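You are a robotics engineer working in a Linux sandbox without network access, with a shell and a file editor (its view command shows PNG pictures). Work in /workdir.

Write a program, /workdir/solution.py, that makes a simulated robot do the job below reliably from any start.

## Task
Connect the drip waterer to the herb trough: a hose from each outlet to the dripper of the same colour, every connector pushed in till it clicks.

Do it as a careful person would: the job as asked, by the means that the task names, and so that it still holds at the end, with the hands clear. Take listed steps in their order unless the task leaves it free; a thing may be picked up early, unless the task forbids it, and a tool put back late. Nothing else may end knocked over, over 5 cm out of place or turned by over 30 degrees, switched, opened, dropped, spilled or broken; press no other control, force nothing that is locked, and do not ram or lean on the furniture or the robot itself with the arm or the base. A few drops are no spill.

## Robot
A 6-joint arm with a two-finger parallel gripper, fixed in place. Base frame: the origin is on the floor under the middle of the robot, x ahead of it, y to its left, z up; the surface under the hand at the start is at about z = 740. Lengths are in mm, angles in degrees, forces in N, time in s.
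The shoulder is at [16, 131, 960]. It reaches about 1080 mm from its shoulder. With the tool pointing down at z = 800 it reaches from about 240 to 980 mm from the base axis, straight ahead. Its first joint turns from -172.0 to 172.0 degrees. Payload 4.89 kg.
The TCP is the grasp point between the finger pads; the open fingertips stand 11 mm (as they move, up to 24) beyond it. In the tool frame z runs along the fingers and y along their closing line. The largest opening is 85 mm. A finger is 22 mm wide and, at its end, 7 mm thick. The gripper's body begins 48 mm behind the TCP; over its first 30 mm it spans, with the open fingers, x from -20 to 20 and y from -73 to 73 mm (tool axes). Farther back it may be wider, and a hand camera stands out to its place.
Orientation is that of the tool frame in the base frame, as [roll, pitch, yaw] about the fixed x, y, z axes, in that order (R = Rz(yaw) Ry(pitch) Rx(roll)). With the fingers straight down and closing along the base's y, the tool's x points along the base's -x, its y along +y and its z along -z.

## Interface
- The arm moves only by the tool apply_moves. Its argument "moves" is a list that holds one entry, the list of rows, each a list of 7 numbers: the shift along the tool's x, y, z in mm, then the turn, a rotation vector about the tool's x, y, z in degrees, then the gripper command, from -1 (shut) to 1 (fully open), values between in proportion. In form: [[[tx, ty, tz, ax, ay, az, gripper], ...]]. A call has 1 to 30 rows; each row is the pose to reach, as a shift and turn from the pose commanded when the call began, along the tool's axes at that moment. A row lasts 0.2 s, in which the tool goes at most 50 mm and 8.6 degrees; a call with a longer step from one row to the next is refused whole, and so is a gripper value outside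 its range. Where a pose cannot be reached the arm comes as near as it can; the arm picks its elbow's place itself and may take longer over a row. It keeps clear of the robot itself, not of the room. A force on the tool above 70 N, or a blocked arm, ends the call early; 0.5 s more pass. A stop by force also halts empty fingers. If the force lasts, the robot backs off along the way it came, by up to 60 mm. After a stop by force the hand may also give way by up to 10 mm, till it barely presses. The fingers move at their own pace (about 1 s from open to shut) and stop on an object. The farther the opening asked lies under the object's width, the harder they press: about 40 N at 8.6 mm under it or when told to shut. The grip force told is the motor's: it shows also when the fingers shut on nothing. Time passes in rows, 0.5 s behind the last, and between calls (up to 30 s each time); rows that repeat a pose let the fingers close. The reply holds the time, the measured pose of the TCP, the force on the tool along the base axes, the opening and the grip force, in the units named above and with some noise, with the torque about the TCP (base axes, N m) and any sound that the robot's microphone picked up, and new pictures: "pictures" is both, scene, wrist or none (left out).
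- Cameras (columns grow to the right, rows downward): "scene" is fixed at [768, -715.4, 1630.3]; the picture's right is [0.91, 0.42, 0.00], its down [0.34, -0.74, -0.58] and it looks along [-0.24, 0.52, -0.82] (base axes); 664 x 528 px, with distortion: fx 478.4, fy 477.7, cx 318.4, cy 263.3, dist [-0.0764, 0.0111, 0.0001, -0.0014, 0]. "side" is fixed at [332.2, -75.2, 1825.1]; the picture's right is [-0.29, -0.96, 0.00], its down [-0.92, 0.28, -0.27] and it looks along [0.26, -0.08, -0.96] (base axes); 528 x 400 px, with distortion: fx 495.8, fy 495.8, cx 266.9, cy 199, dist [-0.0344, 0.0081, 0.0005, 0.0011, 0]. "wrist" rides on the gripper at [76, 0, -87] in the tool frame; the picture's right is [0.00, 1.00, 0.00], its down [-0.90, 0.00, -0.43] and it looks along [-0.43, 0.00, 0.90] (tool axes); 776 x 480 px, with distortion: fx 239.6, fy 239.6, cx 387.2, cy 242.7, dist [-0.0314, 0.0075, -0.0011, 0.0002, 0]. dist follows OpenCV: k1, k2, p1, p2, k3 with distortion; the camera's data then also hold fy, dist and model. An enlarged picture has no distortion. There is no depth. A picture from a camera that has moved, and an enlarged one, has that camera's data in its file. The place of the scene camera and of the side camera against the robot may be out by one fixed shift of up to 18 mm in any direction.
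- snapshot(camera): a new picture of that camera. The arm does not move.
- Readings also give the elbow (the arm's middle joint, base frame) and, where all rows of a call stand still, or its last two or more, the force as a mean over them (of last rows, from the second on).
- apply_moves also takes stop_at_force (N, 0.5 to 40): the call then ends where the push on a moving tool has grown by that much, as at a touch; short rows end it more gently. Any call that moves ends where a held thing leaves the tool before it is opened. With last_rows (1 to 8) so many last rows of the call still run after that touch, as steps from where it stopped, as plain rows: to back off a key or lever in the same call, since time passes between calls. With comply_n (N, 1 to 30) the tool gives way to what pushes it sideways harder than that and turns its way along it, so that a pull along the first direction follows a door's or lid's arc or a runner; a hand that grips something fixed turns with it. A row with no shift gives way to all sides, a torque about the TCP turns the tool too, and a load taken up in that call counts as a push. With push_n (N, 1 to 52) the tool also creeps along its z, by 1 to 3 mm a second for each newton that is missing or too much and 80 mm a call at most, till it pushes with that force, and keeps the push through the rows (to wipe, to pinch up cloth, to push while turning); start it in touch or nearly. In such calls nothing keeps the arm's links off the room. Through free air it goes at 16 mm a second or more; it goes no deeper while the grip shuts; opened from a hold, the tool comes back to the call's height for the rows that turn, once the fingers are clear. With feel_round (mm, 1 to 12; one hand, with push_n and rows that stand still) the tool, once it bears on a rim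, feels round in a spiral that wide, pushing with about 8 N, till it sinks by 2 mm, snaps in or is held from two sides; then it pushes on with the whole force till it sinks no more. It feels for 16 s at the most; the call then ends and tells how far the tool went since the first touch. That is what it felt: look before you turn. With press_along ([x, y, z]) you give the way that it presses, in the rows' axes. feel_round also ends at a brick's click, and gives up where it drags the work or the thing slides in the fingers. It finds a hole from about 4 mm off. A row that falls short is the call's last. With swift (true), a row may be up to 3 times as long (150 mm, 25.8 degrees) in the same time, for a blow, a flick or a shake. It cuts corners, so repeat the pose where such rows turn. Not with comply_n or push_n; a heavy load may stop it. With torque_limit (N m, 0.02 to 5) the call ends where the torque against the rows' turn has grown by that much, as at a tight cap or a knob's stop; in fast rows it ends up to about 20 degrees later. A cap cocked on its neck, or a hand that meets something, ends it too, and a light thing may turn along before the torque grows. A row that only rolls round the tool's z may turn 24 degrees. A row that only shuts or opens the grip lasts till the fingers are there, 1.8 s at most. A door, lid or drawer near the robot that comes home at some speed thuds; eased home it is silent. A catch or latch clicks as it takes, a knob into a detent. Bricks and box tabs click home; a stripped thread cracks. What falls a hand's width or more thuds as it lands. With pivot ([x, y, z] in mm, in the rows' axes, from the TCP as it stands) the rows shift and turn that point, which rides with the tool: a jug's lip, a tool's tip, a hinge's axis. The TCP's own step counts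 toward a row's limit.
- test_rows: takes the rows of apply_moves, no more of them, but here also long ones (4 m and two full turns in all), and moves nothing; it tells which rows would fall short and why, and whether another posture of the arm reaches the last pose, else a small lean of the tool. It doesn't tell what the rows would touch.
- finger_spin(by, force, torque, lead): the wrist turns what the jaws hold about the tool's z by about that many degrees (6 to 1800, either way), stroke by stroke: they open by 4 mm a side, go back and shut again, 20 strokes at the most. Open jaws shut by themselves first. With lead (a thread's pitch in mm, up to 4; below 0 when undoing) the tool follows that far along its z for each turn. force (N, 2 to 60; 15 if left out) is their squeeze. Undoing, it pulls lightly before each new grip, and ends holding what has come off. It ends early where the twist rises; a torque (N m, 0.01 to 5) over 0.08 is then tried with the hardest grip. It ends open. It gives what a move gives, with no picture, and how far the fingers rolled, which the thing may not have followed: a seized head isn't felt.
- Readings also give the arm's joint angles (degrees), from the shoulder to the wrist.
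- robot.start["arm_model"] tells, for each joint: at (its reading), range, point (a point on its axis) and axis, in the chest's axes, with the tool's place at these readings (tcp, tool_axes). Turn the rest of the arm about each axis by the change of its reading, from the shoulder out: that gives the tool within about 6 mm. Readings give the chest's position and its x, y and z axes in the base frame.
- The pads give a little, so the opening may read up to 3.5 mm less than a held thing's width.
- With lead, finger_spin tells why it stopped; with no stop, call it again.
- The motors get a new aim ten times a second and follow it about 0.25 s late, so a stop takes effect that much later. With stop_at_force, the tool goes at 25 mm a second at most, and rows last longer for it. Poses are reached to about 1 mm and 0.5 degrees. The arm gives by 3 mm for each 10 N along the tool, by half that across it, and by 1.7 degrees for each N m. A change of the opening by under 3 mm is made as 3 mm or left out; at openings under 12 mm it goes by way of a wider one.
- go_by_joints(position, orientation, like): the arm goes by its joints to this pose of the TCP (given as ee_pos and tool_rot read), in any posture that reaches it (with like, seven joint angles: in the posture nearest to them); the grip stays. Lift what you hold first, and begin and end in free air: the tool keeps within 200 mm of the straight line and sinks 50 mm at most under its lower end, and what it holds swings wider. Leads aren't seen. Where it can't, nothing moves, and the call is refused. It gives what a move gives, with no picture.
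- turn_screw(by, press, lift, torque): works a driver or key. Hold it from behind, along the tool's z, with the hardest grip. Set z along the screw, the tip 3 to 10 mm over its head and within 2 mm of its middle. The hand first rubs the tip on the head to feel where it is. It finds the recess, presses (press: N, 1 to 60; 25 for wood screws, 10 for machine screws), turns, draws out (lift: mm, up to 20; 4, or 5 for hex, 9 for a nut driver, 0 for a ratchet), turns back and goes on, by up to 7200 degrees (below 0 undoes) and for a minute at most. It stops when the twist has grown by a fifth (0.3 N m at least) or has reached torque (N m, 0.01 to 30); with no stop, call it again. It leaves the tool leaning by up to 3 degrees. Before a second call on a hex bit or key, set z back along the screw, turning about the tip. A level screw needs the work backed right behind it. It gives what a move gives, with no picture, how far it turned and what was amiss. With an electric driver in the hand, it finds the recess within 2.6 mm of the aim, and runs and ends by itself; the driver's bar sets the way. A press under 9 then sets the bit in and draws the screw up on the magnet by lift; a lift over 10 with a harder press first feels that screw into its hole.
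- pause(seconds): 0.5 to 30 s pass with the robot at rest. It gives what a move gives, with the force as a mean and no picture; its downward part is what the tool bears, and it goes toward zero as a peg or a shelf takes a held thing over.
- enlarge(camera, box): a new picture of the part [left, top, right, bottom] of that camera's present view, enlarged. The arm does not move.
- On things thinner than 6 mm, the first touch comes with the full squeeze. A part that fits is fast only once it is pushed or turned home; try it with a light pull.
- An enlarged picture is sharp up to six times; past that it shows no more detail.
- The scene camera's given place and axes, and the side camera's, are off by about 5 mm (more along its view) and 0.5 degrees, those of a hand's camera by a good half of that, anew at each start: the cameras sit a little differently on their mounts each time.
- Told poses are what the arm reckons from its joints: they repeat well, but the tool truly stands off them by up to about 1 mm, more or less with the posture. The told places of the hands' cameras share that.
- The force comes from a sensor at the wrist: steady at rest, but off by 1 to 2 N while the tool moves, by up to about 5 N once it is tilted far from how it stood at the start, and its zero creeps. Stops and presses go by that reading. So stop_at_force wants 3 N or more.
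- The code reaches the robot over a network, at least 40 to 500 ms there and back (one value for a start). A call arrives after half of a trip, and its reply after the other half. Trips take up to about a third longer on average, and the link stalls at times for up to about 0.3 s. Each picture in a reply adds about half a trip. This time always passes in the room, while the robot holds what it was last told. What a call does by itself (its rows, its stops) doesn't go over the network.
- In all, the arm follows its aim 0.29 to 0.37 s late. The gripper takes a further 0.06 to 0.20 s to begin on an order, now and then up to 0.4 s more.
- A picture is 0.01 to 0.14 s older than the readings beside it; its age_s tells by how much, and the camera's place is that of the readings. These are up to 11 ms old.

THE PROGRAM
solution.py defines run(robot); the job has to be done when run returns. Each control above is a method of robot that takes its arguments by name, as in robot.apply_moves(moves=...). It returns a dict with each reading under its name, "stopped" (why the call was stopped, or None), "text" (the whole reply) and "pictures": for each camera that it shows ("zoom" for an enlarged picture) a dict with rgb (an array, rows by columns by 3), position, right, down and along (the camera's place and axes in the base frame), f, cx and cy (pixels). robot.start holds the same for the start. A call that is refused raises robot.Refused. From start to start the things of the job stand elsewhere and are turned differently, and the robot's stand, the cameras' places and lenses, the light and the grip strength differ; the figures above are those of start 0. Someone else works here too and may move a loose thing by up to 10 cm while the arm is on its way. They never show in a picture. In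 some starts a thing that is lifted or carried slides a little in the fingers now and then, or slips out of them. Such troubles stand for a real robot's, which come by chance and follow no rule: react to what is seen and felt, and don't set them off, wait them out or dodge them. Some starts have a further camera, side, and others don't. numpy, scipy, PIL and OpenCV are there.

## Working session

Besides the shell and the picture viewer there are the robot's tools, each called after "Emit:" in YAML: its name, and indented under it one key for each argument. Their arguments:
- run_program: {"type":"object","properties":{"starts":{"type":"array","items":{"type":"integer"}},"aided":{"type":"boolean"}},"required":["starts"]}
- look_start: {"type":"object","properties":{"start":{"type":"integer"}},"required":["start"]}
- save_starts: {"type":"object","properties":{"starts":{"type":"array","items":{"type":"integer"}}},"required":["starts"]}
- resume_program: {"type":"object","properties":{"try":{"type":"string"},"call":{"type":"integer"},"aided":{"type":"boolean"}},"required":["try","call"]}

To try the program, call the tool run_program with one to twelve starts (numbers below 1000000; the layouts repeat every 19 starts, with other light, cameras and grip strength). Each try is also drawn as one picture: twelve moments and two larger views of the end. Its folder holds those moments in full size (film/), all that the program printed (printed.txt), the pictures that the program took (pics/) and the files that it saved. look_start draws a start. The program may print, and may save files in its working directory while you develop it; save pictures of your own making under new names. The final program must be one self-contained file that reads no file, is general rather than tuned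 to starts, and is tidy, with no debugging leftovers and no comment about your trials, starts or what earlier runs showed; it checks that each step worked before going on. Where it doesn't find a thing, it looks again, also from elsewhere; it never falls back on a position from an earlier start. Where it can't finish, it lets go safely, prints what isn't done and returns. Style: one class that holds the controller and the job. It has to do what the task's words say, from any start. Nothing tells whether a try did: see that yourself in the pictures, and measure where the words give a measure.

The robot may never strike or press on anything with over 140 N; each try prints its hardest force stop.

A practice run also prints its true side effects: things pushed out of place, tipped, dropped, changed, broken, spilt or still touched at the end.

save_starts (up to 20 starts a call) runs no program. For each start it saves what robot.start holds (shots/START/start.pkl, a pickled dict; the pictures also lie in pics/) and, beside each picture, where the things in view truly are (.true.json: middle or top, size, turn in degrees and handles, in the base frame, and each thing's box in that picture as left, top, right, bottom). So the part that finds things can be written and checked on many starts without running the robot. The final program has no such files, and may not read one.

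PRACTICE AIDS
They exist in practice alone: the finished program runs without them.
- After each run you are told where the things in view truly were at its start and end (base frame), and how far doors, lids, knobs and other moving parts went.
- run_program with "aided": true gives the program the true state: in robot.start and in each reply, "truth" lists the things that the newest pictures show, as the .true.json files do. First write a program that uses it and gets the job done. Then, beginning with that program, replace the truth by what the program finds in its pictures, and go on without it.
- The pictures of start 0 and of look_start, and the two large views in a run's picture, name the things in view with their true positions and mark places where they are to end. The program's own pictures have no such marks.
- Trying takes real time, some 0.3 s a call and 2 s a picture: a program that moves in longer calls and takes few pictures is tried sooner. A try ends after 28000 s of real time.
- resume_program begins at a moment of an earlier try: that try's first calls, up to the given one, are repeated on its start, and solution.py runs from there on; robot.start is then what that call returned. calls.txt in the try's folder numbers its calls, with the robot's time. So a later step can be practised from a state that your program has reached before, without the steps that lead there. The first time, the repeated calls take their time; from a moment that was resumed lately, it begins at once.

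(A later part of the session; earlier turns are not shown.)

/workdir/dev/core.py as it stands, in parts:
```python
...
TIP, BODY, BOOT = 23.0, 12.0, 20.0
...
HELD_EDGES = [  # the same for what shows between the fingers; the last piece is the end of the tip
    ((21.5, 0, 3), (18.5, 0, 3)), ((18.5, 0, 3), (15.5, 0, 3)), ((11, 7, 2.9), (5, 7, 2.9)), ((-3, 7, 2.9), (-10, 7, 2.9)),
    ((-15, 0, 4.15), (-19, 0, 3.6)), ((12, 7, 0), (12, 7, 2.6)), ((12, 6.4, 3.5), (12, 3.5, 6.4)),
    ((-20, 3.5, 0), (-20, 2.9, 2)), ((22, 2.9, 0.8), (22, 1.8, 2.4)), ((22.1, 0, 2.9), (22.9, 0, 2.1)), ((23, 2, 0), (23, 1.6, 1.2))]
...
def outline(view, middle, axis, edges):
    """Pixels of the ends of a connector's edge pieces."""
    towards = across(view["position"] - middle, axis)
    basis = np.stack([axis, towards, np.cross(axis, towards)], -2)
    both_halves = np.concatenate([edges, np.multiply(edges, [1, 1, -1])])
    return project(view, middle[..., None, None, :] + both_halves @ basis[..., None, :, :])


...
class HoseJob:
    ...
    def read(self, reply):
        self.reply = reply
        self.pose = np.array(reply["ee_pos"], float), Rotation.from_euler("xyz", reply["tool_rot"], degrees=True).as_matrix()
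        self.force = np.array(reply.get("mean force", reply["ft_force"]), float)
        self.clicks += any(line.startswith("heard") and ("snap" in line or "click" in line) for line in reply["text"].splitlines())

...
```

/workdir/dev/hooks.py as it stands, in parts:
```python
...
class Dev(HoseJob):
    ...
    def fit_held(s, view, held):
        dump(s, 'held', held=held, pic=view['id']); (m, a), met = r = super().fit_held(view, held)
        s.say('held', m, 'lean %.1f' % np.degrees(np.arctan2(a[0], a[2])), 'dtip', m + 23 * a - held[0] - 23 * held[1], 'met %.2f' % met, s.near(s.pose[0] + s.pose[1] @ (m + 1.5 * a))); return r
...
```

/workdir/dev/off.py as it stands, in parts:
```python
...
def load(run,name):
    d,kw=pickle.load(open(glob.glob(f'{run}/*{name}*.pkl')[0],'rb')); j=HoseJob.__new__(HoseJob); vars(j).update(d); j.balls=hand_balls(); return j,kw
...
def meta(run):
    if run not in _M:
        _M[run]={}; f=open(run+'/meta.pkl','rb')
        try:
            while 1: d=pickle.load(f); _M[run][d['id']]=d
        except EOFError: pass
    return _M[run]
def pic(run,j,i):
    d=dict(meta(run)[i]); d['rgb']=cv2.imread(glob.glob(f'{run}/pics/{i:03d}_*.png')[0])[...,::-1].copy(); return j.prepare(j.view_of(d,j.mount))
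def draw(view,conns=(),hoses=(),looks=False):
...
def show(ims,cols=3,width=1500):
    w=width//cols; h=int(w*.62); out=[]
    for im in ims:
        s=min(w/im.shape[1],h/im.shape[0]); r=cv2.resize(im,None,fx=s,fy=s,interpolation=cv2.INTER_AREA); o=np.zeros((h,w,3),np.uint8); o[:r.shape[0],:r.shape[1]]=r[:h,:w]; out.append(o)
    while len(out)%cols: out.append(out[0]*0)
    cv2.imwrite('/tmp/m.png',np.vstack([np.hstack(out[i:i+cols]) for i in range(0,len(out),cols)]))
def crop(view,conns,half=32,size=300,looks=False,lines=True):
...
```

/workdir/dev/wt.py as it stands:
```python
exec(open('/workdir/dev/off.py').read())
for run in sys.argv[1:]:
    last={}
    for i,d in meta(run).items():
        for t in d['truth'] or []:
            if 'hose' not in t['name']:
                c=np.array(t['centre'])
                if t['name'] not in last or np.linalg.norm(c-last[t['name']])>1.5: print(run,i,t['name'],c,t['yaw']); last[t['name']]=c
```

```bash
cd /workdir; grep -E '#(79|8[0-5]|42[3-9]|59[8-9]|60[0-4]) ' runs/010_start13/log.txt | cut -c1-260; ls runs/010_start13/pics | sed -n '1,400p' | awk -F_ '$1>570 && $1<630' | tr '\n' ' '
```

```text
  .#79 t144.8 p [ 727.1 -432.1  838.2] F [-1.31, 0.84, -0.27] w 29.5 q [-34  67   0  31  76 121 -27] 
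  .#81 t149.5 p [ 687.7 -451.3  782.9] F [-0.8, 0.8, -0.9] w 29.5 q [-36  64   0  46  90 123 -30] 
  .#82 t151.8 p [ 688.2 -451.6  784.7] F [-1.61, 1.14, 2.0] w 11.5 q [-36  64   0  46  89 123 -30] 
#83 t152 held [-5.3  0.1 28.4] lean 54.6 dtip [-1.  -1.  -0.9] met 0.86 err [0. 1. 2.] tilt 90
   #84 t154.6 p [ 688.  -451.1  812.8] F [-1.2, 1.1, -1.0] w 0.0 q [-36  62   0  45  87 123 -30] ['stopped in row 3: the held thing left the tool; the commanded pose is now the measured one']
#84 t155 TROUBLE <run_path>.Trouble: a connector was lost or stopped on its way
  .#85 t155.9 p [ 688.  -451.1  812.9] F [-1.16, 1.08, -0.94] w 0.0 q [-36  63   0  45  87 123 -30] 
  .#423 t702.9 p [683.2 147.5 837.1] F [-1.1, 0.98, -1.07] w 29.5 q [  6  50   0  61  76 101  10] 
  .#425 t707.5 p [643.  130.6 782.4] F [-0.8, 1.1, -1.4] w 29.5 q [  5  48   0  74  86 102   9] 
  .#426 t709.8 p [643.2 130.8 783.8] F [-1.18, 0.73, 1.23] w 12.0 q [  5  48   0  74  86 102   9] 
#427 t710 held [-4.4 -0.2 27.9] lean 55.3 dtip [-0.5 -1.2 -1. ] met 0.82 err [ 1. -0.  2.] tilt 90
   #428 t712.4 p [642.9 131.1 812. ] F [-1.7, 1.1, -1.8] w 0.0 q [  5  46   0  73  83 102   9] ['stopped in row 3: the held thing left the tool; the commanded pose is now the measured one']
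#428 t712 TROUBLE <run_path>.Trouble: a connector was lost or stopped on its way
  .#429 t713.7 p [642.9 131.2 811.9] F [-1.64, 1.01, -1.74] w 0.0 q [  5  46   0  73  83 102   9] 
   #598 t1021.3 p [ 839.3 -298.2  867.9] F [-4.77, 2.92, 15.73] w 14.0 q [-40  47   0  85 162  54 -48] 
   #599 t1022.8 p [ 839.2 -298.7  863.7] F [-3.93, 2.38, 12.49] w 14.0 q [-40  48   0  85 162  54 -48] ['heard: snap']
#599 t1023 CLICK after 11 calls
  .#600 t1024.1 p [ 839.2 -298.7  863.7] F [0.6, 0.3, 0.3] w 14.0 q [-40  47   0  85 162  54 -48] 
  .#601 t1026.2 p [ 839.1 -298.7  863.8] F [0.58, 0.26, 0.11] w 29.5 q [-40  47   0  85 162  54 -48] 
  .#602 t1028.3 p [ 793.1 -308.5  907.8] F [6.3, 6.5, -7.9] w 29.5 q [-44  39   0  91 158  53 -52] 
   #603 t1030.0 p [ 790.9 -311.6 1082.8] F [1.1, 0.0, 0.1] w 29.5 q [-44  27   0  82 137  53 -52] ['heard: pop, thud']
  .#604 t1033.2 p [ 798.  -177.4 1122.1] F [-0.7, 0.6, -0.7] w 29.5 q [-21  40   0  38  77  98 -81] 
```

```bash
cd /workdir; python3 dev/wt.py runs/010_start13 runs/010_start0 runs/010_start3 | cut -c1-120 | head -30; python3 - <<'E'
import pickle,numpy as np
np.set_printoptions(precision=1,suppress=True,linewidth=200)
L=pickle.load(open('/workdir/dev/layouts.pkl','rb'))
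for s in range(19):
    W,u,v=L[s]; d=pickle.load(open(f'/workdir/shots/{s}/start.pkl','rb'))
    sh=np.array(d['chest position'])+d['arm_model']['point'][0]
    print(s,'shoulder in board frame',np.round([(sh-W)@u,(sh-W)@v,sh[2]]),'z',W[2],d['ee_pos'][2],list(d['pictures']))
print(d['arm_model']['range'])
E
```

```text
runs/010_start13 4 drip waterer [ 687. -237.  792.] -86.0
runs/010_start13 28 herb trough [ 871. -223.  822.] -86.0
runs/010_start13 606 herb trough [ 869. -224.  822.] -86.0
runs/010_start13 1326 drip waterer [ 695. -213.  792.] -79.0
runs/010_start13 1475 herb trough [ 867. -224.  822.] -86.0
runs/010_start13 3993 drip waterer [ 682. -166.  807.] -86.0
runs/010_start13 4001 drip waterer [ 682. -162.  792.] -86.0
runs/010_start13 4419 drip waterer [ 682. -165.  792.] -85.0
runs/010_start13 5326 herb trough [ 869. -223.  822.] -87.0
runs/010_start13 5330 drip waterer [ 680. -164.  792.] -85.0
runs/010_start0 4 drip waterer [ 552. -243.  792.] -88.0
runs/010_start0 28 herb trough [ 737. -238.  822.] -88.0
runs/010_start0 160 potting board [ 627. -241.  745.] -88.0
runs/010_start3 4 drip waterer [ 471. -329.  792.] -133.0
runs/010_start3 28 herb trough [ 606. -456.  822.] -133.0
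0 shoulder in board frame [-485.  256.  960.] z 750.0 1044.8 ['scene', 'wrist', 'side']
1 shoulder in board frame [-540.   19.  960.] z 750.0 1076.0 ['scene', 'wrist', 'side']
2 shoulder in board frame [-663.  233.  960.] z 750.0 1041.7 ['scene', 'wrist', 'side']
3 shoulder in board frame [-525.  -42.  960.] z 750.0 1052.6 ['scene', 'wrist', 'side']
4 shoulder in board frame [-596.  276.  960.] z 750.0 1108.3 ['scene', 'wrist', 'side']
5 shoulder in board frame [-621.  213.  960.] z 750.0 1058.4 ['scene', 'wrist', 'side']
6 shoulder in board frame [-477.   62.  960.] z 750.0 1050.2 ['scene', 'wrist', 'side']
7 shoulder in board frame [-336.  -54.  960.] z 750.0 1035.8 ['scene', 'wrist', 'side']
8 shoulder in board frame [-585.  133.  960.] z 750.0 1093.8 ['scene', 'wrist', 'side']
9 shoulder in board frame [-572.  181.  960.] z 750.0 1076.6 ['scene', 'wrist', 'side']
10 shoulder in board frame [-465.  175.  960.] z 750.0 1026.8 ['scene', 'wrist', 'side']
11 shoulder in board frame [-647.  116.  960.] z 750.0 1010.2 ['scene', 'wrist', 'side']
12 shoulder in board frame [-506.  -86.  960.] z 750.0 1035.4 ['scene', 'wrist', 'side']
13 shoulder in board frame [-607.  284.  960.] z 750.0 1073.8 ['scene', 'wrist', 'side']
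14 shoulder in board frame [-560.  175.  960.] z 750.0 1055.2 ['scene', 'wrist', 'side']
15 shoulder in board frame [-554.  163.  960.] z 750.0 1116.9 ['scene', 'wrist', 'side']
16 shoulder in board frame [-560.  -31.  960.] z 750.0 1070.1 ['scene', 'wrist', 'side']
17 shoulder in board frame [-518.  249.  960.] z 750.0 1101.4 ['scene', 'wrist', 'side']
18 shoulder in board frame [-494.  -85.  960.] z 750.0 1026.3 ['scene', 'wrist', 'side']
[[-170.0, 170.0], [-95.0, 112.0], [0.0, 0.0], [2.0, 164.0], [-66.0, 273.0], [-170.0, 170.0], [-175.0, 175.0]]
```

```bash
cd /workdir; cat > dev/t11.py <<'E'
exec(open('/workdir/dev/off.py').read())
run=sys.argv[1]; ims=[]
for n in sys.argv[2:]:
    j,kw=load(run,f'{int(n):04d}_held'); v=pic(run,j,kw['pic']); (m,a),met=j.fit_held(v,kw['held'])
    M,A=j.pose[0]+j.pose[1]@m,j.pose[1]@a; im=v['rgb'][...,::-1].copy(); e=np.array(HELD_EDGES); e[-1,:,1]*=np.sign((M+TIP*A-v['position'])@A)
    for p,q in outline(v,M,A,e): cv2.line(im,tuple(np.int32(p*16)),tuple(np.int32(q*16)),(255,0,255),1,cv2.LINE_AA,4)
    cv2.putText(im,f'{n} {met:.2f}',(150,30),0,1,(255,255,255),2); ims.append(im[:,140:-140])
cv2.imwrite('/tmp/m.png',np.hstack([cv2.resize(i,None,fx=.75,fy=.75,interpolation=cv2.INTER_AREA) for i in ims]))
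E
python3 dev/t11.py runs/010_start3 173 178 1078 1004
```

```text
Traceback (most recent call last):
  File "/workdir/dev/t11.py", line 4, in <module>
    j,kw=load(run,f'{int(n):04d}_held'); v=pic(run,j,kw['pic']); (m,a),met=j.fit_held(v,kw['held'])
                                           ~~~^^^^^^^^^^^^^^^^^
  File "<string>", line 19, in pic
IndexError: list index out of range
```

View /tmp/m.png

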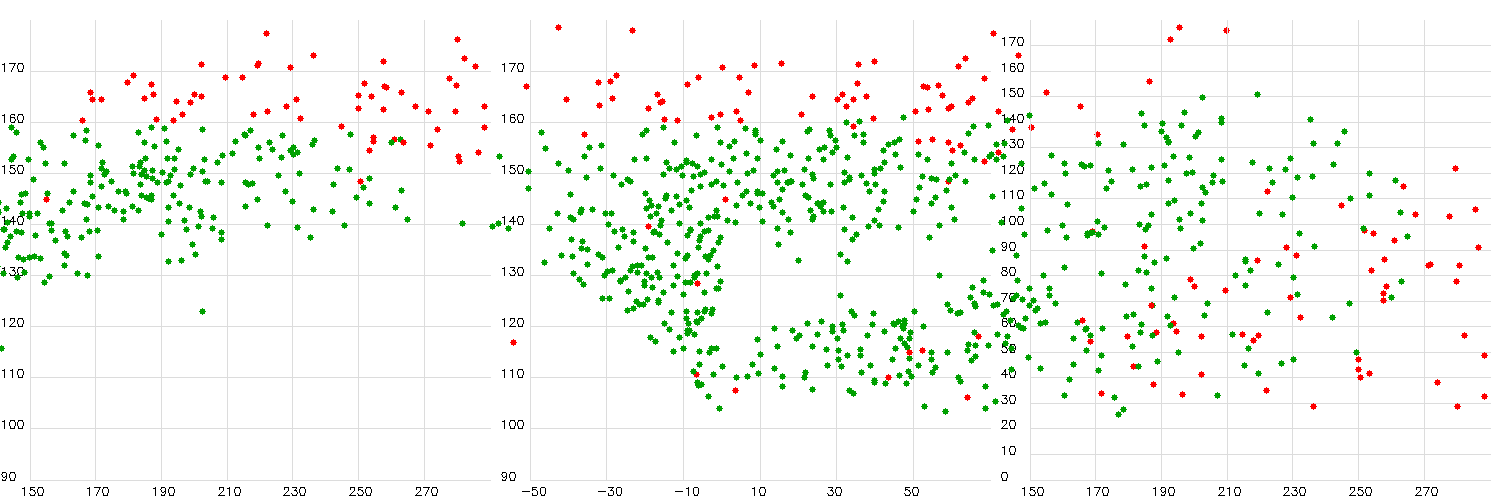

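```bash
cd /workdir; ls runs/010_start3/pics | wc -l; ls runs/010_start3/pics | grep png | sed -n '1,400p' | cut -d_ -f1 | tr '\n' ' ' | cut -c1-900; echo; python3 - <<'E'
exec(open('/workdir/dev/off.py').read())
print(list(meta('runs/010_start3'))[:60], len(meta('runs/010_start3')))
E
```

```text
656
000 000 000 005 010 015 020 025 030 035 040 041 046 047 052 053 058 059 064 065 071 072 091 092 097 098 1004 1007 1013 102 1031 1032 1036 1037 103 1041 1042 1046 1047 1051 1052 1059 1062 1067 1085 1089 108 1093 1097 109 1101 1105 1106 1110 1111 1115 1116 1120 1121 1125 1126 1134 1137 1143 1159 1160 1164 1165 1169 1170 1174 1175 1179 1180 118 122 128 147 152 156 161 165 170 171 175 176 181 182 186 187 192 193 201 205 210 228 229 233 234 238 239 244 245 249 250 258 261 267 284 288 292 297 301 305 306 310 311 316 317 321 322 326 327 332 333 337 338 342 343 347 348 353 354 358 362 366 372 376 380 381 385 386 390 391 396 397 401 402 406 407 412 413 417 418 423 424 428 429 434 438 442 446 450 454 455 460 461 465 466 470 471 475 476 481 482 486 487 491 492 496 497 501 502 506 511 515 519 523 527 528 532 533 537 538 542 543 548 549 553 554 558 559 563 564 568 569 574 575 579 583 587 591 595 599 

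[4, 8, 12, 16, 20, 24, 28, 32, 33, 37, 38, 42, 43, 47, 48, 52, 53, 57, 58, 74, 75, 79, 80, 84, 85, 89, 90, 97, 100, 105, 122, 126, 130, 134, 138, 142, 143, 147, 148, 152, 153, 157, 158, 162, 163, 170, 173, 178, 194, 195, 199, 200, 204, 205, 209, 210, 214, 215, 222, 225] 325
```

```bash
cd /workdir; python3 - <<'E'
s=open('dev/off.py').read()
s=s.replace("cv2.imread(glob.glob(f'{run}/pics/{i:03d}_*.png')[0])","cv2.imread(sorted((p for p in glob.glob(f'{run}/pics/*.png') if '/000_' not in p),key=lambda p:int(p.split('/')[-1].split('_')[0]))[list(meta(run)).index(i)])")
open('dev/off.py','w').write(s)
E
python3 dev/t11.py runs/010_start3 173 178 1078 1004
```

```text
(no output)
```

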